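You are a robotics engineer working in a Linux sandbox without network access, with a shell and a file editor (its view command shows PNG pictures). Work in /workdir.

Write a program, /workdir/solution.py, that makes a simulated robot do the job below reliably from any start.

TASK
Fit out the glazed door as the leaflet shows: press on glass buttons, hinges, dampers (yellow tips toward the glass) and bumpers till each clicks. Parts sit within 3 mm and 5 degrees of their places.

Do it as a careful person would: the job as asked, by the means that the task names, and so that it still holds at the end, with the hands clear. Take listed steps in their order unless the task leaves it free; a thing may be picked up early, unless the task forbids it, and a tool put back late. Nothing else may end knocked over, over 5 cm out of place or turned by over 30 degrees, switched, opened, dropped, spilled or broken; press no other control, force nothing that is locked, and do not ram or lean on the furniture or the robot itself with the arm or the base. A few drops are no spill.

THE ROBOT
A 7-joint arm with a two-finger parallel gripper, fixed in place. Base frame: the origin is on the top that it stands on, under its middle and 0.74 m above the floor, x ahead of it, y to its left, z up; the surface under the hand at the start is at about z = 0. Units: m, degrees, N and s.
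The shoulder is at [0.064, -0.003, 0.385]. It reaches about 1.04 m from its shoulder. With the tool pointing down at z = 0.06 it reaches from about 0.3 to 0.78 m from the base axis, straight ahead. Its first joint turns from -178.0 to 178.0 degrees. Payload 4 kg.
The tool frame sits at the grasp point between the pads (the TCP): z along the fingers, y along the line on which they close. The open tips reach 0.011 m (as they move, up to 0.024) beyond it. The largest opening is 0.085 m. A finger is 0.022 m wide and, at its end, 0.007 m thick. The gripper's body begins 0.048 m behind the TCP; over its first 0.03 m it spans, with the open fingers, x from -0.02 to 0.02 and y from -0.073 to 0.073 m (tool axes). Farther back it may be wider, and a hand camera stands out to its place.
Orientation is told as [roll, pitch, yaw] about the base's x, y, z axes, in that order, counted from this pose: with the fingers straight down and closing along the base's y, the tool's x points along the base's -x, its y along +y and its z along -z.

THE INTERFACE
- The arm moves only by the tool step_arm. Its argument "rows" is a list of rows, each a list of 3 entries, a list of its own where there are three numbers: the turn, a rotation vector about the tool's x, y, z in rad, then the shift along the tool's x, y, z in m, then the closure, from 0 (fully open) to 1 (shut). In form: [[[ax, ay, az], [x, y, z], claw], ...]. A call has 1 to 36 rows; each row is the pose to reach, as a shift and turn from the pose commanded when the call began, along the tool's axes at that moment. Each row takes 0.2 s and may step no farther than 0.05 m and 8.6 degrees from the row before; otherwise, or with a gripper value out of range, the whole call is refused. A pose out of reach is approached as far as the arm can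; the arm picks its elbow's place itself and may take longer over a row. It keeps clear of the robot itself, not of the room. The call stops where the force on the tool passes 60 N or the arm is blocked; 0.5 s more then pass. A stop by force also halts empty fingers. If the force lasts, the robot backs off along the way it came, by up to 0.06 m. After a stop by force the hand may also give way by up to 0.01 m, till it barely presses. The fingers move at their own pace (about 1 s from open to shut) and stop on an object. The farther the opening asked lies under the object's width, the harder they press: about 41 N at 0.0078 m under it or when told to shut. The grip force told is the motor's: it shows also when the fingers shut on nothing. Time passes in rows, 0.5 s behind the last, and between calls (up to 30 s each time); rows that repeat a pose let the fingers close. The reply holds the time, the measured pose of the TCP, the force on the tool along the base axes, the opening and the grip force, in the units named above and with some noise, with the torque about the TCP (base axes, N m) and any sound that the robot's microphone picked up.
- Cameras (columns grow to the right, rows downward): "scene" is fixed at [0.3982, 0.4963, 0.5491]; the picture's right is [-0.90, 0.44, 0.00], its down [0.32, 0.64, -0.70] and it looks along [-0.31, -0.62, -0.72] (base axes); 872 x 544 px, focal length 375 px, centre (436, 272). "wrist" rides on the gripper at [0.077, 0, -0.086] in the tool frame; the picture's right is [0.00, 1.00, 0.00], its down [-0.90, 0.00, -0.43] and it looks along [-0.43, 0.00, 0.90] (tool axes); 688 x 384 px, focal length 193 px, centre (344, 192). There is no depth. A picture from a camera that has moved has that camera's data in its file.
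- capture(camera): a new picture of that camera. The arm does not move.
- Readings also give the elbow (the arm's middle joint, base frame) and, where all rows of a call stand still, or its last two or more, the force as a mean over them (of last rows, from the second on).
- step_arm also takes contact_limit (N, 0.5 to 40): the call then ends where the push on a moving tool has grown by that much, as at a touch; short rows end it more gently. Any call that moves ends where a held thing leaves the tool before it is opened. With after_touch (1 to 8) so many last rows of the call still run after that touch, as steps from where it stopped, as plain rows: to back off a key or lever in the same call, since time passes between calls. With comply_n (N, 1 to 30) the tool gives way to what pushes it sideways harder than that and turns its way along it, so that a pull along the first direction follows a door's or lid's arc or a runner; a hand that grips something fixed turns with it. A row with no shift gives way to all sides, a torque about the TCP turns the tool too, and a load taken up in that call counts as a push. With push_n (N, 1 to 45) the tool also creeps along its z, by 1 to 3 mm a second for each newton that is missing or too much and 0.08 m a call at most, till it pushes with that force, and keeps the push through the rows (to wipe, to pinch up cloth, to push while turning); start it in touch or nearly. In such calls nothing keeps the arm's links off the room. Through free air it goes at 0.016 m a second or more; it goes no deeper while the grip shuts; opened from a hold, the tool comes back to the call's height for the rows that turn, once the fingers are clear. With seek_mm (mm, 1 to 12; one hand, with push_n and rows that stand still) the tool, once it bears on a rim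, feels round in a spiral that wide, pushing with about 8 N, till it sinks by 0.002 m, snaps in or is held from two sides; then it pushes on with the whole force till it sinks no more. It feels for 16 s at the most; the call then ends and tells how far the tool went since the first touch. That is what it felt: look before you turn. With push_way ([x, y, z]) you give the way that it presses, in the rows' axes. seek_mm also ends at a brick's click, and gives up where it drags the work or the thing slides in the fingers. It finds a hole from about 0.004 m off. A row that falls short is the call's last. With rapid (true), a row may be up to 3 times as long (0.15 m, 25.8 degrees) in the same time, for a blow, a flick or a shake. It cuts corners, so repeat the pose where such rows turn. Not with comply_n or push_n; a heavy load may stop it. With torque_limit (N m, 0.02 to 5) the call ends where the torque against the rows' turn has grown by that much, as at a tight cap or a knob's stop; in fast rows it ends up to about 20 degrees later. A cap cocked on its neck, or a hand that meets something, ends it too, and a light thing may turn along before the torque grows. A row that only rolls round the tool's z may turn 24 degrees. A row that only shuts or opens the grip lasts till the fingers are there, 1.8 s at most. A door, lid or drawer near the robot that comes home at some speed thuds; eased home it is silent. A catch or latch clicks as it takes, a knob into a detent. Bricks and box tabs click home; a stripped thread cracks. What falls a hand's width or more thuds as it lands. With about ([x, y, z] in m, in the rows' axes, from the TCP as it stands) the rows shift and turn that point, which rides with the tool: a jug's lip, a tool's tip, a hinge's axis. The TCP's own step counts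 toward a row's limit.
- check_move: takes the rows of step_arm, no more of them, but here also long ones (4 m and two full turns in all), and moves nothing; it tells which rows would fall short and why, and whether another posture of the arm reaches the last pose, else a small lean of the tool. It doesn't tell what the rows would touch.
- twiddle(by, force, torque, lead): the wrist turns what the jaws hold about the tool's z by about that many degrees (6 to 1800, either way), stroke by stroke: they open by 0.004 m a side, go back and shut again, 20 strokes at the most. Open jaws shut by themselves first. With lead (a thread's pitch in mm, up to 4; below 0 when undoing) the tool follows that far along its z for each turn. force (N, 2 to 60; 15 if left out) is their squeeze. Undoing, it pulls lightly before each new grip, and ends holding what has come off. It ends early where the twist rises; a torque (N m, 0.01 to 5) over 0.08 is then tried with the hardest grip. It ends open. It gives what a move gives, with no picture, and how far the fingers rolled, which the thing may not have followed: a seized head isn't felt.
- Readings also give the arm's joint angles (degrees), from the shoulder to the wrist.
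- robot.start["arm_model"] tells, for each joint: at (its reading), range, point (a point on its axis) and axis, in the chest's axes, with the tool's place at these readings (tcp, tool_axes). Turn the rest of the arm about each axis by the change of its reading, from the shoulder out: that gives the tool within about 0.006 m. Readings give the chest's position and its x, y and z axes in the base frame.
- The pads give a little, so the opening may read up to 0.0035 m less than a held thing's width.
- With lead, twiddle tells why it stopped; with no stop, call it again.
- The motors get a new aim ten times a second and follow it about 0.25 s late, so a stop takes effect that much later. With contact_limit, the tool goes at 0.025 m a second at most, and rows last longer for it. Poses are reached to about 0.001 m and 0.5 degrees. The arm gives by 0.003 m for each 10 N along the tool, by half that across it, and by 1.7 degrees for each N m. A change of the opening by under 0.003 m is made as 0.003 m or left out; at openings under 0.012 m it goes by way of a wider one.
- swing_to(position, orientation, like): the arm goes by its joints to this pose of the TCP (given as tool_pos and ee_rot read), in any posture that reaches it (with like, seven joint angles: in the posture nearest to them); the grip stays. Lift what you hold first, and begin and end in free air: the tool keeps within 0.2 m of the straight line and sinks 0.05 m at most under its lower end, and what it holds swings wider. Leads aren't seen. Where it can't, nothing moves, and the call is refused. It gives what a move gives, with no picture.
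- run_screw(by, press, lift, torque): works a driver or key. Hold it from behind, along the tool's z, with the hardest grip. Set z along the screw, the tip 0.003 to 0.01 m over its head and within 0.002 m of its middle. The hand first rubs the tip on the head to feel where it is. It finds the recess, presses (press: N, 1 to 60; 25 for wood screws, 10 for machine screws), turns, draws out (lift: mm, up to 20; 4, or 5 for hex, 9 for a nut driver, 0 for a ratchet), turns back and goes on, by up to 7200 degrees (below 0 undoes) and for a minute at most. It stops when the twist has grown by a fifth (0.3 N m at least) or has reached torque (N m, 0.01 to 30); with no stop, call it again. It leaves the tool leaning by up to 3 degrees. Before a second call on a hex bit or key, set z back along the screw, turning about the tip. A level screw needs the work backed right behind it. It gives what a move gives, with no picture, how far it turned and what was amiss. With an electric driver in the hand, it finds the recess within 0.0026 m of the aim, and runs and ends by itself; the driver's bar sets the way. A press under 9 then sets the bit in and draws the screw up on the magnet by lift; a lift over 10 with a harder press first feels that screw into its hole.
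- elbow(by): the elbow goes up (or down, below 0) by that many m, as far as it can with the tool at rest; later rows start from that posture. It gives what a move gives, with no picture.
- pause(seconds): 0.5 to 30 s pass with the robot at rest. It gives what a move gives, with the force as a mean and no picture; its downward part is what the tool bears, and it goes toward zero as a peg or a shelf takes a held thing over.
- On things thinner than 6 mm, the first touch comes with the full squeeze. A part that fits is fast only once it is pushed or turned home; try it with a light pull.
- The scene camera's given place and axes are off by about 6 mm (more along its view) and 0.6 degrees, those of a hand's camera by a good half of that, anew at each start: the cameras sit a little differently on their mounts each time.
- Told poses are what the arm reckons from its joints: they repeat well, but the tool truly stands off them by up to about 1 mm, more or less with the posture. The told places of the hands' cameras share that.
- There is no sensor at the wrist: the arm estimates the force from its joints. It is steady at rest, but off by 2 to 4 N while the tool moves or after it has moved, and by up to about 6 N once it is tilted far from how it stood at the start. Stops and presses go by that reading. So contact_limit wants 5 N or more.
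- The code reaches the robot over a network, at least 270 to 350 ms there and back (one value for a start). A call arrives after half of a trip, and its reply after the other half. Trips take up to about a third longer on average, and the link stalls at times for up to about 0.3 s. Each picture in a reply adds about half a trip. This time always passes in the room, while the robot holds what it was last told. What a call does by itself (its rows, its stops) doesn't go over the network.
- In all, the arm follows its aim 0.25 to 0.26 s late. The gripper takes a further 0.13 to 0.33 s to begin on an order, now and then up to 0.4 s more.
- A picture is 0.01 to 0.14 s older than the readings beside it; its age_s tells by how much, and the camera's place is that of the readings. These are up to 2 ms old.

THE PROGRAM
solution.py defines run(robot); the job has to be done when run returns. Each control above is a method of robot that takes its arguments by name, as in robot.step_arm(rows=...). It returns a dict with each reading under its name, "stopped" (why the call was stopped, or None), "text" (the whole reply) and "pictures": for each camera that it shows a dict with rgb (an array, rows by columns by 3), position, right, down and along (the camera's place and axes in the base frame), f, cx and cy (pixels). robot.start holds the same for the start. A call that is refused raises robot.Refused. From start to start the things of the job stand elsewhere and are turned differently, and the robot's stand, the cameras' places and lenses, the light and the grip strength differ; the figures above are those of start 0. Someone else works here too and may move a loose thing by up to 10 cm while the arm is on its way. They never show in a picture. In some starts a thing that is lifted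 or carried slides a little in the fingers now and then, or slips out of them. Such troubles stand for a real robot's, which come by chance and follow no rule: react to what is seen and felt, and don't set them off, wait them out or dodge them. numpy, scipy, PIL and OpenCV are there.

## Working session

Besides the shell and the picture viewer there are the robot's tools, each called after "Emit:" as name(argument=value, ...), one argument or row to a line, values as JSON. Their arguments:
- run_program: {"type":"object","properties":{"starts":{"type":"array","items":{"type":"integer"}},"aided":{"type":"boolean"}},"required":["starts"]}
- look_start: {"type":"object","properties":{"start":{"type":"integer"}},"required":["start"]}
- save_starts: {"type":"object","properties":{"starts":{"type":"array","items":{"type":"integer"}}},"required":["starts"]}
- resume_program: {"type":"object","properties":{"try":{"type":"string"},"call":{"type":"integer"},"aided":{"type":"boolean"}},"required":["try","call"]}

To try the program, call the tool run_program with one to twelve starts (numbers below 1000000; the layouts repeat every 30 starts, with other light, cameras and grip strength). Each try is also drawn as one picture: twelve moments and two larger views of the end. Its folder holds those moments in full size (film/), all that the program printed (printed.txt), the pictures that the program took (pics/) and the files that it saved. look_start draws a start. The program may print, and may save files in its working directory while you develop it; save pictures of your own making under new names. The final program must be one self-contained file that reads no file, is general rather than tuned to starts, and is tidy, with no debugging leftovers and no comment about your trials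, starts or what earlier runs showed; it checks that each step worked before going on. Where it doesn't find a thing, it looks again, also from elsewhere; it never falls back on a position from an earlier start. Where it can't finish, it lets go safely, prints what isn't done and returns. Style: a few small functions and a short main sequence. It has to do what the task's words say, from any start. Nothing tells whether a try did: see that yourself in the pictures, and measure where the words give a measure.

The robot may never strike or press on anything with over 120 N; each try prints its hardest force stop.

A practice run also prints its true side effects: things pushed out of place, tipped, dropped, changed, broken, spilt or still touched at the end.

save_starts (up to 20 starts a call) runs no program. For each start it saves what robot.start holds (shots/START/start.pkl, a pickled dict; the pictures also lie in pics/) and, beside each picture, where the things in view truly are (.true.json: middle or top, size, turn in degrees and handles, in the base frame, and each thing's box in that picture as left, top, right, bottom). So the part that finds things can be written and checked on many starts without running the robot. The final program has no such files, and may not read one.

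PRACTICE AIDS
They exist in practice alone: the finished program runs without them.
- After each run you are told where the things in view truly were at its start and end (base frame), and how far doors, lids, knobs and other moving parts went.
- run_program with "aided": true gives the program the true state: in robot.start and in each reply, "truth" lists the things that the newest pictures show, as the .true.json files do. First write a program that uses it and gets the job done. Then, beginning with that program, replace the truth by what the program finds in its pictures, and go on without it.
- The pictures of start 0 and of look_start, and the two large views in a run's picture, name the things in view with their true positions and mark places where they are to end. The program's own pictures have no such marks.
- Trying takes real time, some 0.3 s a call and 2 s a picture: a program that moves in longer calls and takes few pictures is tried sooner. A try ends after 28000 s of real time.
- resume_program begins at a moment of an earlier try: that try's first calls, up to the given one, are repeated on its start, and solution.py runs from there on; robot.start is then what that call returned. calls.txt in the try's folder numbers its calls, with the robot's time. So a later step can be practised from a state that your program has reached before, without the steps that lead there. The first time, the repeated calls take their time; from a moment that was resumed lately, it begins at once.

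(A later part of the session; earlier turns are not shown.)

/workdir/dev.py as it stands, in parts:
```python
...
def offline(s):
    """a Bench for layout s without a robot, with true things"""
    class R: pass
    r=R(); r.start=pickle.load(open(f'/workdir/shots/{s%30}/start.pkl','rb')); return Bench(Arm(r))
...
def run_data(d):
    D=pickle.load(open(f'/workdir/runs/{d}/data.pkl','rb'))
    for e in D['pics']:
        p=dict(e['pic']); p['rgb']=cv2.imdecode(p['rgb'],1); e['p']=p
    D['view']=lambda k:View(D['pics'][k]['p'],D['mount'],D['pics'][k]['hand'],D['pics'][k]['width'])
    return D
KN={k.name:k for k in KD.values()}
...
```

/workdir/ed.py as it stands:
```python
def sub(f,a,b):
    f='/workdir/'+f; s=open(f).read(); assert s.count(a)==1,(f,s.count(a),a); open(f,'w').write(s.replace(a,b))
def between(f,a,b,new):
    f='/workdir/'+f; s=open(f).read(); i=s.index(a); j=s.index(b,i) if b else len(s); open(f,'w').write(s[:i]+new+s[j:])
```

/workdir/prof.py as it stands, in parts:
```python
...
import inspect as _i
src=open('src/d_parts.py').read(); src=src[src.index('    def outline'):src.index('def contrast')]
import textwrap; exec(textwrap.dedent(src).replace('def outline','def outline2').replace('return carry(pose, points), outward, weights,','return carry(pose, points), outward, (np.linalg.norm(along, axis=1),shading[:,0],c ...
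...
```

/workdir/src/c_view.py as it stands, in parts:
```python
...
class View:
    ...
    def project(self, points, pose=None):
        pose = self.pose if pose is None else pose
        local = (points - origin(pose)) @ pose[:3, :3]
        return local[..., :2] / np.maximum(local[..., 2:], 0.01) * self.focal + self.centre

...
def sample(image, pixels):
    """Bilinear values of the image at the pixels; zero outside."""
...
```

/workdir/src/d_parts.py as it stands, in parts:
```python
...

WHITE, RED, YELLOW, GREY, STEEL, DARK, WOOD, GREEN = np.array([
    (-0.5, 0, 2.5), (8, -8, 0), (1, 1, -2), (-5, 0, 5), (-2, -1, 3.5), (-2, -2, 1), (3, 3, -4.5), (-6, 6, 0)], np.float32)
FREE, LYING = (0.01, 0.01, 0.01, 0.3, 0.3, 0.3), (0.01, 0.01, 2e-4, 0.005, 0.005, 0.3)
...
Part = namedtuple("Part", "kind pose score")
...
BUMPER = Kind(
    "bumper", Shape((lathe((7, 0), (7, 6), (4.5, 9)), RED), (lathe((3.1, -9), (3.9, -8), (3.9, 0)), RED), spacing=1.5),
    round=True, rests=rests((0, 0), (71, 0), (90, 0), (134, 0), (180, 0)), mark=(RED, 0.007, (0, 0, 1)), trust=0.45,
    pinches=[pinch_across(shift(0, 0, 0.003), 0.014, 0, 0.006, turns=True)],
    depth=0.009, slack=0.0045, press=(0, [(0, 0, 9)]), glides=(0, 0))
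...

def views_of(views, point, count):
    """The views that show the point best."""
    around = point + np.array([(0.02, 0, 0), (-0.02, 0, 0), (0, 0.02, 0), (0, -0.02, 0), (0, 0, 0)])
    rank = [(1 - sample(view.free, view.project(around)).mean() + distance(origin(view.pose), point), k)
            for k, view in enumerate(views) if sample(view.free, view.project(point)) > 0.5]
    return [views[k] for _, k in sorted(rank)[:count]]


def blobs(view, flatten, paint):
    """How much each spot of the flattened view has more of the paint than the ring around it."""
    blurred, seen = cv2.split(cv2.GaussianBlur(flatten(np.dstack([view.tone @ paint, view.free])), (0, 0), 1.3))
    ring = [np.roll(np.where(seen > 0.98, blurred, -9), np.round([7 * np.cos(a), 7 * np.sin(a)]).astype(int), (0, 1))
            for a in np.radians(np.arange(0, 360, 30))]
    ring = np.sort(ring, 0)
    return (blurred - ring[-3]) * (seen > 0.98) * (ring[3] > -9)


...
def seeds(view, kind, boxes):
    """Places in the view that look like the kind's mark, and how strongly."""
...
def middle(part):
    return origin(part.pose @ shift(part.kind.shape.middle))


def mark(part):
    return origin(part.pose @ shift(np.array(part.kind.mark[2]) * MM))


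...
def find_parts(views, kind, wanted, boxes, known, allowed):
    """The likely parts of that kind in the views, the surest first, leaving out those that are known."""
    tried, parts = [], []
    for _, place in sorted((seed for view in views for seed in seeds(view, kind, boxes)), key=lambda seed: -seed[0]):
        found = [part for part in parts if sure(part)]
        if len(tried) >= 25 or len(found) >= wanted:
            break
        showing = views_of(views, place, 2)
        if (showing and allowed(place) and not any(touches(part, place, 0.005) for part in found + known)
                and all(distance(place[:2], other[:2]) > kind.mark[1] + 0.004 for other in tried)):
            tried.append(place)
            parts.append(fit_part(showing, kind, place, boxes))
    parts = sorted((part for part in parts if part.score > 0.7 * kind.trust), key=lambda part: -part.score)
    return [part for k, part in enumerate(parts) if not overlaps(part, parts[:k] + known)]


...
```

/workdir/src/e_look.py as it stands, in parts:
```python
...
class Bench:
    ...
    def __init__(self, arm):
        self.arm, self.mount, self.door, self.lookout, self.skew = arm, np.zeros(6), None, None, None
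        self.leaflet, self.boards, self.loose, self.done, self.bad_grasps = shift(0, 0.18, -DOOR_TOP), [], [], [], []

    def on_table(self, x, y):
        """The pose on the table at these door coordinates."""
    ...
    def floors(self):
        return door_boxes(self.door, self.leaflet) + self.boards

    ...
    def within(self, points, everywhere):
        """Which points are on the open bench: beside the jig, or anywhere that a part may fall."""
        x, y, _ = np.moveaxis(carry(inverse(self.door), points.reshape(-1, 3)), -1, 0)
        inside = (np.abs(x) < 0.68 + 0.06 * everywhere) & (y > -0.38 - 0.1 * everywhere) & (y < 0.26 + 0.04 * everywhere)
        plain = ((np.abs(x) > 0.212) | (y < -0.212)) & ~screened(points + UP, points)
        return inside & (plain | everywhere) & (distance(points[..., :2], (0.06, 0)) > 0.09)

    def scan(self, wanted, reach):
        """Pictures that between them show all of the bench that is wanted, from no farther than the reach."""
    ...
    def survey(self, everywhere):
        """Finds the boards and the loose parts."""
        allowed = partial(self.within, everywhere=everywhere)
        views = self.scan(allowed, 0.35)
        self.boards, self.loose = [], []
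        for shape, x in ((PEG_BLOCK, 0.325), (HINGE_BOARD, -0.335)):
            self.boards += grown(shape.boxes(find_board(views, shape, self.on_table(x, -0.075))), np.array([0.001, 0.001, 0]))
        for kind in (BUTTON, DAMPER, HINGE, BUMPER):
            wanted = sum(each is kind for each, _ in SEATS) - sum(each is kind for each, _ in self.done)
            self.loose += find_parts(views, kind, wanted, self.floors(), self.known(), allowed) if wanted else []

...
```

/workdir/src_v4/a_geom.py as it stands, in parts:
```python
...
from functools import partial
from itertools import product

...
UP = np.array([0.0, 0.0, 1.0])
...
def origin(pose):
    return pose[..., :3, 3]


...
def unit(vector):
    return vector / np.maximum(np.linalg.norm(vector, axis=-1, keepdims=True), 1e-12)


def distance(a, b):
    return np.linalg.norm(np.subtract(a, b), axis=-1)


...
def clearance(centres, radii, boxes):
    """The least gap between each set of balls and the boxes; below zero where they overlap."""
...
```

View /workdir/v/a.png

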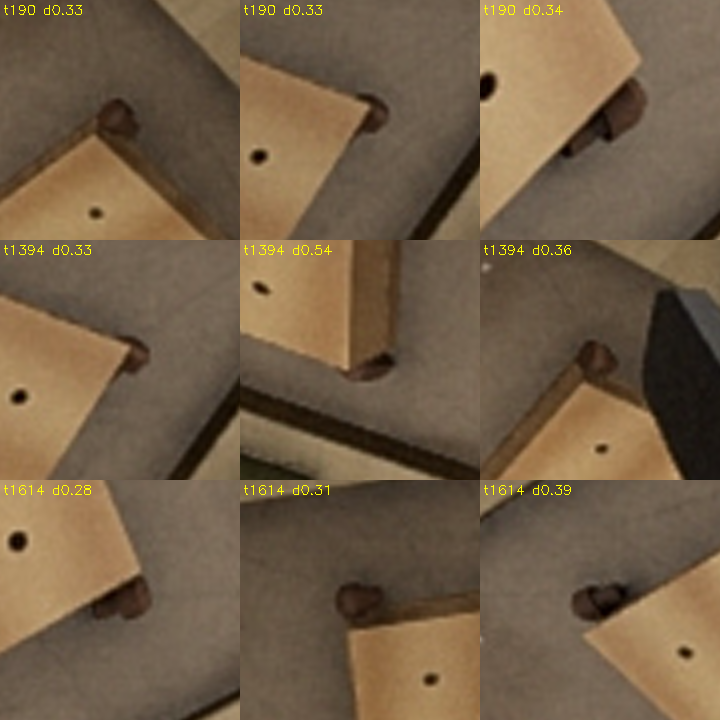

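```bash
cd /workdir; cat > t.py <<'E'
from dev import *
import dev
runs=sorted(os.path.basename(d) for d in glob.glob('runs/04[0-9]_*') if os.path.exists(d+'/data.pkl'))
PA={'now':(8,-8,0),'a':(8,-11,3),'b':(8,-12,4),'c':(7,-12,4),'d':(7,-10,2)}
runs=runs[int(sys.argv[1])::2]
for d in runs:
    D=run_data(d)
    scans=[e for e in D['ev'] if e['what']=='scan']; surv=[e for e in D['ev'] if e['what']=='survey']
    for s in surv:
        e=[e for e in scans if abs(e['t']-s['t'])<1]
        if not e or len(e[0]['pics'])<8: continue
        e=e[0]; V=[D['view'](k) for k in e['pics']]
        T={tuple(np.round(t['centre'],2)):np.array(t['centre']) for k in e['pics'] for t in (D['pics'][k]['truth'] or []) if t['name']=='door bumper' and t['centre'][2]<0.03}
        b=offline(0); b.door=D['door']; b.leaflet=D['leaflet']; b.boards=s['boards']; fl=b.floors(); ev=s is not surv[0]
        out=[]
        for n,p in PA.items():
            kind=BUMPER._replace(mark=(np.array(p,np.float32),)+BUMPER.mark[1:])
            S=sorted((x for v in V for x in seeds(v,kind,fl)),key=lambda x:-x[0]); tried=[]
            for val,pl in S:
                if b.within(pl,ev) and all(distance(pl[:2],o[1][:2])>.011 for o in tried): tried.append((val,pl))
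            r=[]
            for t in T.values():
                k=[i for i,(val,pl) in enumerate(tried) if distance(pl[:2],t[:2])<.012]
                r.append(f"{k[0]}:{tried[k[0]][0]:.2f}" if k else 'X')
            out.append(f"{n} {' '.join(r):16s}")
        print(d,int(s['t']),' | '.join(out),flush=True)
E
(OMP_NUM_THREADS=1 timeout 560 python t.py 0 > o1.txt 2>&1 &  OMP_NUM_THREADS=1 timeout 560 python t.py 1 > o2.txt 2>&1; wait); sort o1.txt o2.txt
```

```text
043_start15 185 now 6:1.46 1:1.69    | a 0:1.37 1:1.25    | b 0:1.26 1:1.11    | c 0:1.68 1:1.57    | d 1:1.82 0:1.94   
043_start15 722 now 7:1.61 2:1.71    | a 7:1.27 5:1.30    | b 8:1.15 6:1.18    | c 3:1.80 6:1.60    | d 4:1.87 2:1.96   
043_start15 983 now 21:1.33 6:1.70   | a 10:1.26 7:1.37   | b 10:1.17 8:1.26   | c 5:1.54 3:1.67    | d 7:1.73 3:1.97   
043_start17 1634 now 6:1.48 4:1.62    | a 5:1.14 6:1.11    | b 7:1.07 8:1.04    | c 5:1.52 3:1.56    | d 2:1.78 1:1.93   
043_start17 218 now 5:1.33 4:1.40    | a 0:1.05 1:1.02    | b 0:0.97 1:0.93    | c 1:1.27 0:1.51    | d 4:1.48 0:1.74   
043_start28 159 now 1:1.43 0:1.47    | a 1:1.08 0:1.12    | b 1:0.98 0:1.00    | c 1:1.35 0:1.43    | d 1:1.61 0:1.69   
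043_start4 166 now 4:1.70 9:1.46    | a 0:1.18 1:1.14    | b 2:1.00 0:1.01    | c 1:1.65 2:1.30    | d 0:1.98 8:1.54   
043_start8 183 now 1:1.31 0:1.52    | a 1:1.00 0:1.16    | b 1:0.91 0:1.03    | c 1:1.29 0:1.72    | d 1:1.52 0:1.96   
043_start9 164 now 5:1.76 0:2.27    | a 4:1.10 0:1.64    | b 5:1.00 0:1.44    | c 3:1.80 0:2.76    | d 2:2.25 0:3.18   
045_start10 171 now 4:1.36 2:1.53    | a 2:1.03 1:1.21    | b 2:0.92 1:1.10    | c 2:1.31 1:1.63    | d 2:1.55 0:1.86   
045_start11 162 now 0:1.46 3:1.16    | a 0:1.10 2:0.98    | b 0:1.02 2:0.93    | c 1:1.36 2:1.22    | d 1:1.55 2:1.36   
045_start12 211 now 1:1.92 0:2.09    | a 1:1.52 0:1.53    | b 0:1.39 1:1.35    | c 1:2.30 0:2.50    | d 1:2.55 0:2.85   
045_start13 176 now 2:1.62 0:1.73    | a 2:1.11 0:1.26    | b 3:0.96 1:1.11    | c 3:1.45 1:1.78    | d 2:1.84 0:2.11   
045_start14 180 now 3:1.83 0:2.51    | a 4:1.64 5:1.57    | b 5:1.63 6:1.58    | c 5:2.41 7:2.24    | d 4:2.51 6:2.24   
045_start15 1181 now 3:1.63 5:1.60    | a 4:1.25 3:1.26    | b 4:1.19 5:1.16    | c 4:1.55 2:1.70    | d 5:1.78 3:1.90   
045_start15 183 now 1:1.56 0:1.75    | a 1:1.26 0:1.33    | b 1:1.17 0:1.21    | c 0:1.68 1:1.67    | d 1:1.87 0:2.02   
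046_start16 182 now 2:1.64 1:1.78    | a 1:1.31 2:1.28    | b 0:1.35 2:1.12    | c 2:1.71 1:1.77    | d 2:1.86 1:2.09   
046_start17 175 now 5:1.32 3:1.45    | a 1:1.06 0:1.12    | b 1:0.97 0:1.01    | c 1:1.37 0:1.50    | d 2:1.57 0:1.78   
046_start18 163 now 4:1.79 6:1.71    | a 1:1.37 4:1.18    | b 2:1.23 4:1.03    | c 3:1.95 4:1.52    | d 1:2.23 5:1.94   
046_start19 168 now 1:1.98 4:1.46    | a 1:1.43 7:1.10    | b 1:1.25 7:1.02    | c 2:2.12 7:1.43    | d 1:2.49 7:1.64   
046_start20 185 now 1:2.06 4:1.82    | a X 1:1.31         | b X 1:1.22         | c 3:1.31 1:1.88    | d X 1:2.25        
046_start21 1005 now 16:1.43 11:1.52  | a 12:1.08 9:1.22   | b 15:0.95 10:1.12  | c 6:1.50 3:1.63    | d 4:1.72 1:2.03   
046_start21 177 now 4:1.52 1:1.72    | a 1:1.13 0:1.23    | b 1:1.01 0:1.10    | c 1:1.33 0:1.66    | d 3:1.64 0:2.10   
046_start21 809 now 18:1.39 15:1.47  | a 13:1.10 10:1.16  | b 13:1.04 12:1.06  | c 9:1.53 7:1.59    | d 7:1.71 8:1.64   
048_start21 1008 now 0:2.00 3:1.65    | a 0:1.34 1:1.15    | b 0:1.11 1:1.04    | c 0:1.95 3:1.48    | d 0:2.37 2:1.91   
049_start22 192 now 6:1.47 2:1.75    | a 1:1.12 0:1.35    | b 1:1.05 0:1.23    | c 1:1.65 0:1.81    | d 1:1.93 0:2.08   
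049_start23 214 now 2:1.97 3:1.95    | a 2:1.63 3:1.58    | b 2:1.51 3:1.46    | c 2:2.31 3:2.29    | d 2:2.53 1:2.54   
049_start24 199 now 0:1.39 1:1.34    | a 0:1.13 1:1.05    | b 0:1.06 1:0.95    | c 0:1.44 1:1.34    | d 0:1.61 1:1.55   
049_start25 193 now 0:2.09 1:1.99    | a 0:1.71 2:1.49    | b 1:1.59 3:1.33    | c 1:2.52 4:2.11    | d 0:2.78 2:2.45   
049_start26 194 now 2:1.76 13:1.01   | a 1:1.30 2:1.19    | b 1:1.13 2:1.09    | c 1:1.80 2:1.50    | d 1:2.14 4:1.66   
049_start27 1394 now 53:0.73          | a 8:0.80           | b 9:0.81           | c 11:1.17          | d 11:1.35         
049_start27 1613 now 6:1.40           | a 2:1.39           | b 2:1.37           | c 2:2.29           | d 2:2.55          
049_start27 190 now 1:1.55 25:0.78   | a 0:1.18 1:1.04    | b 1:1.06 0:1.10    | c 2:1.58 0:1.61    | d 1:1.87 8:1.33   
049_start29 202 now 0:1.59 1:1.48    | a 0:1.19 1:1.14    | b 0:1.05 1:1.01    | c 0:1.50 1:1.47    | d 0:1.77 1:1.65   
```

```bash
cd /workdir; cp -r src src_v5; python - <<'E'
from ed import *
sub('src/d_parts.py','''WHITE, RED, YELLOW, GREY, STEEL, DARK, WOOD, GREEN = np.array([
    (-0.5, 0, 2.5), (8, -8, 0), (1, 1, -2), (-5, 0, 5), (-2, -1, 3.5), (-2, -2, 1), (3, 3, -4.5), (-6, 6, 0)], np.float32)''',
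'''WHITE, RED, BROWN, YELLOW, GREY, STEEL, DARK, WOOD, GREEN = np.array([
    (-0.5, 0, 2.5), (8, -8, 0), (7, -12, 4), (1, 1, -2), (-5, 0, 5),
    (-2, -1, 3.5), (-2, -2, 1), (3, 3, -4.5), (-6, 6, 0)], np.float32)''')
sub('src/d_parts.py','mark=(RED, 0.007','mark=(BROWN, 0.007')
E
cat > t2.py <<'E'
from dev import *
import dev
runs=sorted(os.path.basename(d) for d in glob.glob('runs/04[0-9]_*') if os.path.exists(d+'/data.pkl'))
runs=runs[int(sys.argv[1])::2]
for d in runs:
    D=run_data(d)
    scans=[e for e in D['ev'] if e['what']=='scan']; surv=[e for e in D['ev'] if e['what']=='survey']
    for s in surv:
        e=[e for e in scans if abs(e['t']-s['t'])<1]
        if not e or len(e[0]['pics'])<8: continue
        e=e[0]; V=[D['view'](k) for k in e['pics']]
        T={tuple(np.round(t['centre'],2)):np.array(t['centre']) for k in e['pics'] for t in (D['pics'][k]['truth'] or []) if t['name']=='door bumper' and t['centre'][2]<0.03}
        b=offline(0); b.door=D['door']; b.leaflet=D['leaflet']; b.boards=s['boards']; fl=b.floors(); ev=s is not surv[0]
        known=[Part(KN[n],p,sc) for n,p,sc in s['loose'] if n!='bumper' and sc>KN[n].trust]+[Part(KN[n],p,1) for n,p in e['fitted']]
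        F=find_parts(V,BUMPER,len(T),fl,known,partial(b.within,everywhere=ev))
        f=lambda L:' '.join(f"{p.score:.2f}/{min(distance(middle(p),t) for t in T.values())*1e3:.0f}" for p in L)
        print(d,int(s['t']),len(T),'new',f(F),'| old',f([Part(BUMPER,p,sc) for n,p,sc in s['loose'] if n=='bumper']),flush=True)
E
(OMP_NUM_THREADS=1 timeout 560 python t2.py 0 > o1.txt 2>&1 &  OMP_NUM_THREADS=1 timeout 560 python t2.py 1 > o2.txt 2>&1; wait); sort o1.txt o2.txt
```

```text
043_start15 185 2 new 0.66/1 0.59/2 | old 0.66/1 0.59/2
043_start15 722 2 new 0.52/2 0.35/6 | old 0.49/2 0.35/6 0.33/334
043_start15 983 2 new 0.60/2 0.58/2 | old 0.58/2 0.46/3
043_start17 1634 2 new 0.65/2 0.57/3 | old 0.65/2 0.58/2
043_start17 218 2 new 0.63/2 0.57/2 | old 0.62/2 0.57/1
043_start28 159 2 new 0.56/3 0.56/3 | old 0.56/2 0.55/2
043_start4 166 2 new 0.64/1 0.58/1 | old 0.64/1 0.59/1
043_start8 183 2 new 0.65/0 0.57/1 | old 0.66/1 0.57/1
043_start9 164 2 new 0.60/6 0.47/2 0.32/22 | old 0.61/6 0.47/2
045_start10 171 2 new 0.66/1 0.62/1 | old 0.66/1 0.61/1
045_start11 162 2 new 0.64/0 0.60/1 | old 0.64/0 0.61/1
045_start12 211 2 new 0.60/2 0.51/4 | old 0.60/2 0.49/3
045_start13 176 2 new 0.65/1 0.65/1 | old 0.65/1 0.65/1
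045_start14 180 2 new 0.65/1 0.50/4 | old 0.65/1 0.47/3
045_start15 1181 2 new 0.55/1 0.49/1 | old 0.63/1 0.55/1
045_start15 183 2 new 0.58/1 0.42/2 | old 0.57/1 0.55/1
046_start16 182 2 new 0.71/0 0.61/3 | old 0.71/0 0.61/4
046_start17 175 2 new 0.65/1 0.64/2 | old 0.66/1 0.64/2
046_start18 163 2 new 0.58/3 0.50/2 | old 0.59/3 0.50/2
046_start19 168 2 new 0.59/1 0.58/3 | old 0.59/1 0.56/3
046_start20 185 2 new 0.64/1 0.54/1 | old 0.64/1 0.58/1
046_start21 1005 2 new 0.60/0 0.48/5 | old 0.59/0 0.59/0 0.33/255
046_start21 177 2 new 0.67/0 0.63/0 | old 0.65/0 0.63/0
046_start21 809 2 new 0.57/0 0.56/3 | old 0.57/3 0.49/5
048_start21 1008 2 new 0.64/0 0.61/1 | old 0.65/0 0.62/0
049_start22 192 2 new 0.64/1 0.62/1 | old 0.64/1 0.62/1
049_start23 214 2 new 0.65/2 0.64/3 | old 0.65/2 0.64/3
049_start24 199 2 new 0.57/2 0.52/3 | old 0.57/2 0.52/7
049_start25 193 2 new 0.72/2 0.40/4 | old 0.72/2 0.58/1
049_start26 194 2 new 0.69/1 0.50/1 | old 0.69/1 0.39/3
049_start27 1394 1 new 0.45/1 | old 
049_start27 1613 1 new 0.53/0 | old 0.54/0
049_start27 190 2 new 0.56/1 0.40/533 0.32/3 0.32/23 | old 0.56/1 0.34/535
049_start29 202 2 new 0.63/3 0.52/5 | old 0.62/3 0.47/5
```

```bash
cd /workdir; python - <<'E'
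from ed import *
between('src/d_parts.py','def views_of(','def blobs(','''def views_of(views, point, boxes):
    """The two views that show the point best: near to it, and with neither the robot nor a box in the way."""
    def rank(view):
        sight = point - 0.008 * UP + np.linspace(0, 0.05, 11)[:, None] * unit(origin(view.pose) - point)
        covered = 1 - sample(view.free, view.project(around)).mean() + 0.15 * (clearance(sight, 0, boxes) < 0)
        return covered + distance(origin(view.pose), point)

    around = point + np.array([(0.02, 0, 0), (-0.02, 0, 0), (0, 0.02, 0), (0, -0.02, 0), (0, 0, 0)])
    return sorted((view for view in views if sample(view.free, view.project(point)) > 0.5), key=rank)[:2]


''')
sub('src/d_parts.py','views_of(views, place, 2)','views_of(views, place, boxes)')
E
sed -n '/^def views_of/,/^def tangles/p' src/d_parts.py
(OMP_NUM_THREADS=1 timeout 560 python t2.py 0 > o1.txt 2>&1 &  OMP_NUM_THREADS=1 timeout 560 python t2.py 1 > o2.txt 2>&1; wait); sort o1.txt o2.txt
```

```text
def views_of(views, point, boxes):
    """The two views that show the point best: near to it, and with neither the robot nor a box in the way."""
    def rank(view):
        sight = point - 0.008 * UP + np.linspace(0, 0.05, 11)[:, None] * unit(origin(view.pose) - point)
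        covered = 1 - sample(view.free, view.project(around)).mean() + 0.15 * (clearance(sight, 0, boxes) < 0)
        return covered + distance(origin(view.pose), point)

    around = point + np.array([(0.02, 0, 0), (-0.02, 0, 0), (0, 0.02, 0), (0, -0.02, 0), (0, 0, 0)])
    return sorted((view for view in views if sample(view.free, view.project(point)) > 0.5), key=rank)[:2]


def blobs(view, flatten, paint):
    """How much each spot of the flattened view has more of the paint than the ring around it."""
    blurred, seen = cv2.split(cv2.GaussianBlur(flatten(np.dstack([view.tone @ paint, view.free])), (0, 0), 1.3))
    ring = [np.roll(np.where(seen > 0.98, blurred, -9), np.round([7 * np.cos(a), 7 * np.sin(a)]).astype(int), (0, 1))
            for a in np.radians(np.arange(0, 360, 30))]
    ring = np.sort(ring, 0)
    return (blurred - ring[-3]) * (seen > 0.98) * (ring[3] > -9)


def tangles(view, flatten):
043_start15 185 2 new 0.66/1 0.59/2 | old 0.66/1 0.59/2
043_start15 722 2 new 0.52/2 0.35/6 | old 0.49/2 0.35/6 0.33/334
043_start15 983 2 new 0.60/2 0.58/2 | old 0.58/2 0.46/3
043_start17 1634 2 new 0.65/2 0.57/3 | old 0.65/2 0.58/2
043_start17 218 2 new 0.63/2 0.57/2 | old 0.62/2 0.57/1
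043_start28 159 2 new 0.56/3 0.56/3 | old 0.56/2 0.55/2
043_start4 166 2 new 0.64/1 0.58/1 | old 0.64/1 0.59/1
043_start8 183 2 new 0.65/0 0.57/1 | old 0.66/1 0.57/1
043_start9 164 2 new 0.60/6 0.47/2 0.32/22 | old 0.61/6 0.47/2
045_start10 171 2 new 0.66/1 0.62/1 | old 0.66/1 0.61/1
045_start11 162 2 new 0.64/0 0.60/1 | old 0.64/0 0.61/1
045_start12 211 2 new 0.60/2 0.51/4 | old 0.60/2 0.49/3
045_start13 176 2 new 0.65/1 0.65/1 | old 0.65/1 0.65/1
045_start14 180 2 new 0.65/1 0.50/4 | old 0.65/1 0.47/3
045_start15 1181 2 new 0.55/1 0.49/1 | old 0.63/1 0.55/1
045_start15 183 2 new 0.58/1 0.42/2 | old 0.57/1 0.55/1
046_start16 182 2 new 0.71/0 0.61/3 | old 0.71/0 0.61/4
046_start17 175 2 new 0.65/1 0.64/2 | old 0.66/1 0.64/2
046_start18 163 2 new 0.58/3 0.50/2 | old 0.59/3 0.50/2
046_start19 168 2 new 0.59/1 0.58/3 | old 0.59/1 0.56/3
046_start20 185 2 new 0.64/1 0.54/1 | old 0.64/1 0.58/1
046_start21 1005 2 new 0.60/0 0.48/5 | old 0.59/0 0.59/0 0.33/255
046_start21 177 2 new 0.67/0 0.63/0 | old 0.65/0 0.63/0
046_start21 809 2 new 0.57/0 0.56/3 | old 0.57/3 0.49/5
048_start21 1008 2 new 0.64/0 0.61/1 | old 0.65/0 0.62/0
049_start22 192 2 new 0.64/1 0.62/1 | old 0.64/1 0.62/1
049_start23 214 2 new 0.65/2 0.64/3 | old 0.65/2 0.64/3
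049_start24 199 2 new 0.57/2 0.52/3 | old 0.57/2 0.52/7
049_start25 193 2 new 0.72/2 0.40/4 | old 0.72/2 0.58/1
049_start26 194 2 new 0.69/1 0.50/1 | old 0.69/1 0.39/3
049_start27 1394 1 new 0.45/1 | old 
049_start27 1613 1 new 0.53/0 | old 0.54/0
049_start27 190 2 new 0.56/1 0.54/0 | old 0.56/1 0.34/535
049_start29 202 2 new 0.63/3 0.52/5 | old 0.62/3 0.47/5
```

```bash
cd /workdir; python - <<'E'
from ed import *
sub('src/a_geom.py','from itertools import product','from itertools import cycle, product')
sub('src/e_look.py','''[], [], [], []
''','''[], [], [], []
        self.reaches = cycle((0.35, 0.33, 0.31))
''')
sub('src/e_look.py','''        """Finds the boards and the loose parts."""''','''        """Finds the boards and the loose parts, each time from other viewpoints."""''')
sub('src/e_look.py','self.scan(allowed, 0.35)','self.scan(allowed, next(self.reaches))')
E
sh build.sh; python -m pyflakes --version; python - <<'E'
import ast,re,collections
s=open('/workdir/solution.py').read(); t=ast.parse(s)
defs=set()
for n in ast.walk(t):
    if isinstance(n,(ast.FunctionDef,ast.ClassDef)): defs.add(n.name)
    if isinstance(n,ast.Name) and isinstance(n.ctx,ast.Store): defs.add(n.id)
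    if isinstance(n,ast.Attribute) and isinstance(n.ctx,ast.Store): defs.add(n.attr)
    if isinstance(n,ast.alias): defs.add(n.asname or n.name)
use=collections.Counter()
for n in ast.walk(t):
    if isinstance(n,ast.Name) and isinstance(n.ctx,ast.Load): use[n.id]+=1
    if isinstance(n,ast.Attribute) and isinstance(n.ctx,ast.Load): use[n.attr]+=1
print([d for d in defs if not use[d]])
# unused locals/args
for f in ast.walk(t):
    if isinstance(f,ast.FunctionDef):
        st={n.id for n in ast.walk(f) if isinstance(n,ast.Name) and isinstance(n.ctx,ast.Store)}|{a.arg for a in f.args.args}
        ld={n.id for n in ast.walk(f) if isinstance(n,ast.Name) and isinstance(n.ctx,ast.Load)}
        if st-ld-{'_','self'}: print(f.name,st-ld-{'_','self'})
print(max(len(l) for l in s.splitlines()),len(s.splitlines()))
E
```

```text
['run', '_', '__init__']
135 1550
python3.13: No module named pyflakes
```

Emit:
run_program(
  starts=[60,61,62,63,64,65],
  aided=false,
)

```text
start 60: the program ran to its end; ended at 1338 s after 664 calls; force stops 0; side effects: none; picture: runs/050_start60/film.png
truly, at the start (base frame, m): glass button middle [0.722, -0.227, 0.01], turned 151.0 degrees; glass button middle [0.725, -0.152, 0.01], turned -65.0 degrees; glass button middle [0.366, -0.253, 0.01], turned -82.0 degrees; glass button middle [0.58, -0.315, 0.01], turned -107.0 degrees; cup hinge middle [0.049, 0.295, 0.023], turned -45.0 degrees; cup hinge middle [0.003, 0.39, 0.011], turned 122.0 degrees; clip-on damper middle [0.283, 0.34, 0.01], turned -165.0 degrees; clip-on damper middle [0.171, 0.251, 0.017], turned 45.0 degrees; door bumper middle [0.643, -0.039, 0.007], turned 105.0 degrees; door bumper middle [0.729, 0.017, 0.007], turned 161.0 degrees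; leaflet middle [0.546, 0.374, 0.133], turned -41.0 degrees; glazed door middle [0.396, 0.113, 0.025], turned -45.0 degrees
truly, at the end (base frame, m): glass button middle [0.527, 0.047, 0.034], turned -146.0 degrees; glass button middle [0.463, -0.016, 0.034], turned -130.0 degrees; glass button middle [0.265, 0.182, 0.034], turned 9.0 degrees; glass button middle [0.329, 0.245, 0.034], turned 45.0 degrees; cup hinge middle [0.372, -0.072, 0.037], turned -45.0 degrees; cup hinge middle [0.209, 0.091, 0.037], turned -45.0 degrees; clip-on damper middle [0.362, -0.082, 0.054], turned -45.0 degrees; clip-on damper middle [0.2, 0.081, 0.054], turned -45.0 degrees; door bumper middle [0.361, 0.32, 0.034], turned 152.0 degrees; door bumper middle [0.601, 0.079, 0.034], turned -138.0 degrees; glazed door middle [0.396, 0.115, 0.025], turned -45.0 degrees; leaflet middle [0.546, 0.374, 0.133], turned -41.0 degrees; peg block middle [0.573, -0.17, 0.009], turned -45.0 degrees; hinge board middle [0.106, 0.297, 0.012], turned -45.0 degrees

start 61: the program ran to its end; ended at 1382 s after 675 calls; force stops 0; side effects: none; picture: runs/050_start61/film.png
truly, at the start (base frame, m): glass button middle [0.2, -0.479, 0.018], turned 9.0 degrees; glass button middle [0.329, -0.543, 0.01], turned -114.0 degrees; glass button middle [0.533, -0.393, 0.01], turned 6.0 degrees; glass button middle [0.455, -0.347, 0.01], turned -37.0 degrees; cup hinge middle [0.145, 0.382, 0.011], turned -90.0 degrees; cup hinge middle [0.48, 0.254, 0.011], turned -66.0 degrees; clip-on damper middle [0.388, 0.283, 0.018], turned 165.0 degrees; clip-on damper middle [0.353, 0.14, 0.014], turned 158.0 degrees; door bumper middle [0.435, -0.492, 0.007], turned 171.0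 degrees; door bumper middle [0.153, -0.344, 0.007], turned -136.0 degrees; leaflet middle [0.657, -0.128, 0.133], turned -91.0 degrees; peg block middle [0.272, -0.419, 0.009], turned -88.0 degrees; glazed door middle [0.36, -0.1, 0.025], turned -90.0 degrees
truly, at the end (base frame, m): glass button middle [0.315, -0.24, 0.034], turned 86.0 degrees; glass button middle [0.405, -0.24, 0.034], turned -72.0 degrees; glass button middle [0.405, 0.04, 0.034], turned 23.0 degrees; glass button middle [0.315, 0.04, 0.034], turned 67.0 degrees; cup hinge middle [0.211, 0.014, 0.037], turned -90.0 degrees; cup hinge middle [0.211, -0.215, 0.037], turned -90.0 degrees; clip-on damper middle [0.198, -0.215, 0.054], turned -90.0 degrees; clip-on damper middle [0.198, 0.014, 0.054], turned -90.0 degrees; door bumper middle [0.48, -0.27, 0.034], turned -130.0 degrees; door bumper middle [0.48, 0.07, 0.034], turned 4.0 degrees; glazed door middle [0.36, -0.1, 0.025], turned -90.0 degrees; leaflet middle [0.657, -0.128, 0.133], turned -91.0 degrees; peg block middle [0.272, -0.418, 0.009], turned -89.0 degrees; hinge board middle [0.285, 0.235, 0.012], turned -90.0 degrees

start 62: the program ran to its end; ended at 1249 s after 660 calls; force stops 0; side effects: none; picture: runs/050_start62/film.png
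truly, at the start (base frame, m): glass button middle [0.64, -0.187, 0.01], turned -148.0 degrees; glass button middle [0.541, -0.278, 0.01], turned 153.0 degrees; glass button middle [0.393, -0.195, 0.01], turned -179.0 degrees; glass button middle [0.67, 0.072, 0.01], turned 32.0 degrees; cup hinge middle [0.045, 0.502, 0.013], turned -18.0 degrees; cup hinge middle [0.036, 0.296, 0.023], turned -46.0 degrees; clip-on damper middle [0.203, 0.442, 0.01], turned 68.0 degrees; clip-on damper middle [-0.011, 0.378, 0.018], turned -36.0 degrees; door bumper middle [0.603, 0.04, 0.007], turned -22.0 degrees; door bumper middle [0.354, -0.277, 0.007], turned 117.0 degrees; glazed door middle [0.361, 0.149, 0.025], turned -45.0 degrees; peg block middle [0.537, -0.134, 0.009], turned -45.0 degrees; leaflet middle [0.506, 0.401, 0.133], turned -45.0 degrees
truly, at the end (base frame, m): glass button middle [0.292, 0.279, 0.034], turned -10.0 degrees; glass button middle [0.427, 0.018, 0.034], turned -175.0 degrees; glass button middle [0.49, 0.082, 0.034], turned -130.0 degrees; glass button middle [0.229, 0.216, 0.034], turned 154.0 degrees; cup hinge middle [0.173, 0.125, 0.037], turned -45.0 degrees; cup hinge middle [0.335, -0.038, 0.037], turned -45.0 degrees; clip-on damper middle [0.163, 0.115, 0.054], turned -45.0 degrees; clip-on damper middle [0.326, -0.047, 0.054], turned -45.0 degrees; door bumper middle [0.324, 0.354, 0.034], turned 4.0 degrees; door bumper middle [0.565, 0.114, 0.034], turned 101.0 degrees; glazed door middle [0.359, 0.149, 0.025], turned -45.0 degrees; leaflet middle [0.506, 0.401, 0.133], turned -45.0 degrees; peg block middle [0.537, -0.134, 0.009], turned -45.0 degrees; hinge board middle [0.038, 0.353, 0.012], turned -46.0 degrees

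start 63: the program ran to its end; ended at 1626 s after 814 calls; force stops 0; side effects: none; picture: runs/050_start63/film.png
truly, at the start (base frame, m): glass button middle [0.217, -0.678, 0.01], turned -35.0 degrees; glass button middle [0.319, -0.497, 0.01], turned 92.0 degrees; glass button middle [0.448, -0.507, 0.01], turned -25.0 degrees; glass button middle [0.452, -0.567, 0.01], turned -35.0 degrees; cup hinge middle [0.185, 0.234, 0.011], turned -102.0 degrees; cup hinge middle [0.244, 0.046, 0.023], turned -90.0 degrees; clip-on damper middle [0.29, 0.22, 0.01], turned 156.0 degrees; clip-on damper middle [0.559, 0.075, 0.01], turned -82.0 degrees; door bumper middle [0.141, -0.665, 0.007], turned 152.0 degrees; door bumper middle [0.095, -0.435, 0.007], turned -136.0 degrees; glazed door middle [0.36, -0.25, 0.025], turned -90.0 degrees; peg block middle [0.285, -0.575, 0.009], turned -90.0 degrees
truly, at the end (base frame, m): glass button middle [0.315, -0.39, 0.034], turned -18.0 degrees; glass button middle [0.316, -0.11, 0.034], turned 165.0 degrees; glass button middle [0.406, -0.111, 0.034], turned 72.0 degrees; glass button middle [0.405, -0.391, 0.034], turned 13.0 degrees; cup hinge middle [0.211, -0.365, 0.037], turned -90.0 degrees; cup hinge middle [0.212, -0.135, 0.037], turned -90.0 degrees; clip-on damper middle [0.198, -0.135, 0.054], turned -90.0 degrees; clip-on damper middle [0.198, -0.366, 0.054], turned -90.0 degrees; door bumper middle [0.481, -0.081, 0.034], turned -57.0 degrees; door bumper middle [0.48, -0.421, 0.034], turned 127.0 degrees; glazed door middle [0.36, -0.25, 0.025], turned -90.0 degrees; leaflet middle [0.655, -0.256, 0.133], turned -92.0 degrees; peg block middle [0.285, -0.575, 0.009], turned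 -90.0 degrees; hinge board middle [0.285, 0.085, 0.012], turned -90.0 degrees
Trying again with a hinge: the hinge is no longer where it was.

start 64: the program ran to its end; ended at 1440 s after 737 calls; force stops 0; side effects: none; picture: runs/050_start64/film.png
truly, at the start (base frame, m): glass button middle [0.198, -0.369, 0.018], turned 168.0 degrees; glass button middle [0.414, -0.377, 0.01], turned 51.0 degrees; glass button middle [0.354, -0.532, 0.01], turned 11.0 degrees; glass button middle [0.391, -0.324, 0.008], turned -114.0 degrees; cup hinge middle [0.223, 0.283, 0.023], turned -91.0 degrees; cup hinge middle [0.221, 0.205, 0.023], turned -91.0 degrees; clip-on damper middle [0.386, 0.228, 0.014], turned -12.0 degrees; clip-on damper middle [0.524, 0.239, 0.01], turned 110.0 degrees; door bumper middle [0.469, -0.524, 0.007], turned 65.0 degrees; door bumper middle [0.071, -0.35, 0.007], turned -52.0 degrees; peg block middle [0.248, -0.397, 0.009], turned -90.0 degrees
truly, at the end (base frame, m): glass button middle [0.315, 0.041, 0.034], turned 8.0 degrees; glass button middle [0.405, 0.041, 0.034], turned -175.0 degrees; glass button middle [0.405, -0.239, 0.034], turned 12.0 degrees; glass button middle [0.315, -0.239, 0.034], turned -162.0 degrees; cup hinge middle [0.211, 0.015, 0.037], turned -90.0 degrees; cup hinge middle [0.211, -0.215, 0.037], turned -90.0 degrees; clip-on damper middle [0.197, 0.015, 0.054], turned -90.0 degrees; clip-on damper middle [0.197, -0.215, 0.054], turned -90.0 degrees; door bumper middle [0.48, 0.071, 0.034], turned 91.0 degrees; door bumper middle [0.48, -0.269, 0.034], turned -125.0 degrees; glazed door middle [0.36, -0.099, 0.025], turned -90.0 degrees; leaflet middle [0.663, -0.124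, 0.133], turned -88.0 degrees; peg block middle [0.248, -0.397, 0.009], turned -90.0 degrees; hinge board middle [0.263, 0.243, 0.012], turned -91.0 degrees

start 65: the program ran to its end; ended at 1602 s after 758 calls; force stops 0; side effects: none; picture: runs/050_start65/film.png
truly, at the start (base frame, m): glass button middle [0.392, -0.104, 0.008], turned -139.0 degrees; glass button middle [0.401, -0.032, 0.01], turned 129.0 degrees; glass button middle [0.367, -0.132, 0.01], turned 52.0 degrees; glass button middle [0.316, -0.207, 0.01], turned 23.0 degrees; cup hinge middle [0.5, 0.618, 0.011], turned -37.0 degrees; cup hinge middle [0.218, 0.49, 0.023], turned -92.0 degrees; clip-on damper middle [0.234, 0.683, 0.01], turned 56.0 degrees; clip-on damper middle [0.484, 0.484, 0.01], turned 100.0 degrees; door bumper middle [0.45, -0.136, 0.007], turned -166.0 degrees; door bumper middle [0.065, -0.171, 0.007], turned -63.0 degrees; leaflet middle [0.652, 0.206, 0.133], turned -90.0 degrees; glazed door middle [0.36, 0.2, 0.025], turned -90.0 degrees; peg block middle [0.235, -0.12, 0.009], turned -93.0 degrees; tub of wood filler middle [0.645, -0.4, 0.034], turned -77.0 degrees
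truly, at the end (base frame, m): glass button middle [0.315, 0.34, 0.034], turned -26.0 degrees; glass button middle [0.315, 0.06, 0.034], turned 68.0 degrees; glass button middle [0.405, 0.34, 0.034], turned 59.0 degrees; glass button middle [0.405, 0.06, 0.034], turned 100.0 degrees; cup hinge middle [0.211, 0.314, 0.037], turned -90.0 degrees; cup hinge middle [0.211, 0.084, 0.037], turned -90.0 degrees; clip-on damper middle [0.198, 0.084, 0.054], turned -90.0 degrees; clip-on damper middle [0.198, 0.314, 0.054], turned -90.0 degrees; door bumper middle [0.48, 0.03, 0.034], turned -101.0 degrees; door bumper middle [0.48, 0.37, 0.034], turned -133.0 degrees; glazed door middle [0.36, 0.2, 0.025], turned -90.0 degrees; leaflet middle [0.652, 0.206, 0.133], turned -90.0 degrees; peg block middle [0.235, -0.12, 0.009], turned -93.0 degrees; hinge board middle [0.261, 0.527, 0.012], turned -92.0 degrees
Trying again with a hinge: the part has left the fingers.
Trying again with a bumper: the part has left the fingers.
```

```bash
cd /workdir; ls runs/050_start60; head -c 600 runs/050_start60/calls.txt; cat runs/050_start65/printed.txt; grep -c . runs/050_start65/calls.txt
```

```text
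calls.txt
film
film.png
pics
printed.txt
solution.py
1 5.1 s swing_to
2 6.6 s step_arm
3 6.9 s capture
4 14.6 s swing_to
5 18.5 s swing_to
6 22.5 s swing_to
7 26.4 s swing_to
8 30.3 s swing_to
9 31.8 s step_arm
10 32.1 s capture
11 35.7 s swing_to
12 39.0 s swing_to
13 40.4 s step_arm
14 40.8 s capture
15 44.0 s swing_to
16 46.9 s swing_to
17 48.3 s step_arm
18 48.7 s capture
19 52.0 s swing_to
20 53.5 s step_arm
21 53.9 s capture
22 55.6 s swing_to
23 58.0 s swing_to
24 59.5 s swing_to
25 60.9 s step_arm
26 61.2 s capture
27 66.3 s swing_to
28 70.2 s swing_to
29 74.1 s swing_to
30 78.0 s swing_to
31 79.4 s step_arm
32 79.8 s capture
33 84.7 s sTrying again with a hinge: the part has left the fingers.
Trying again with a bumper: the part has left the fingers.
758
```

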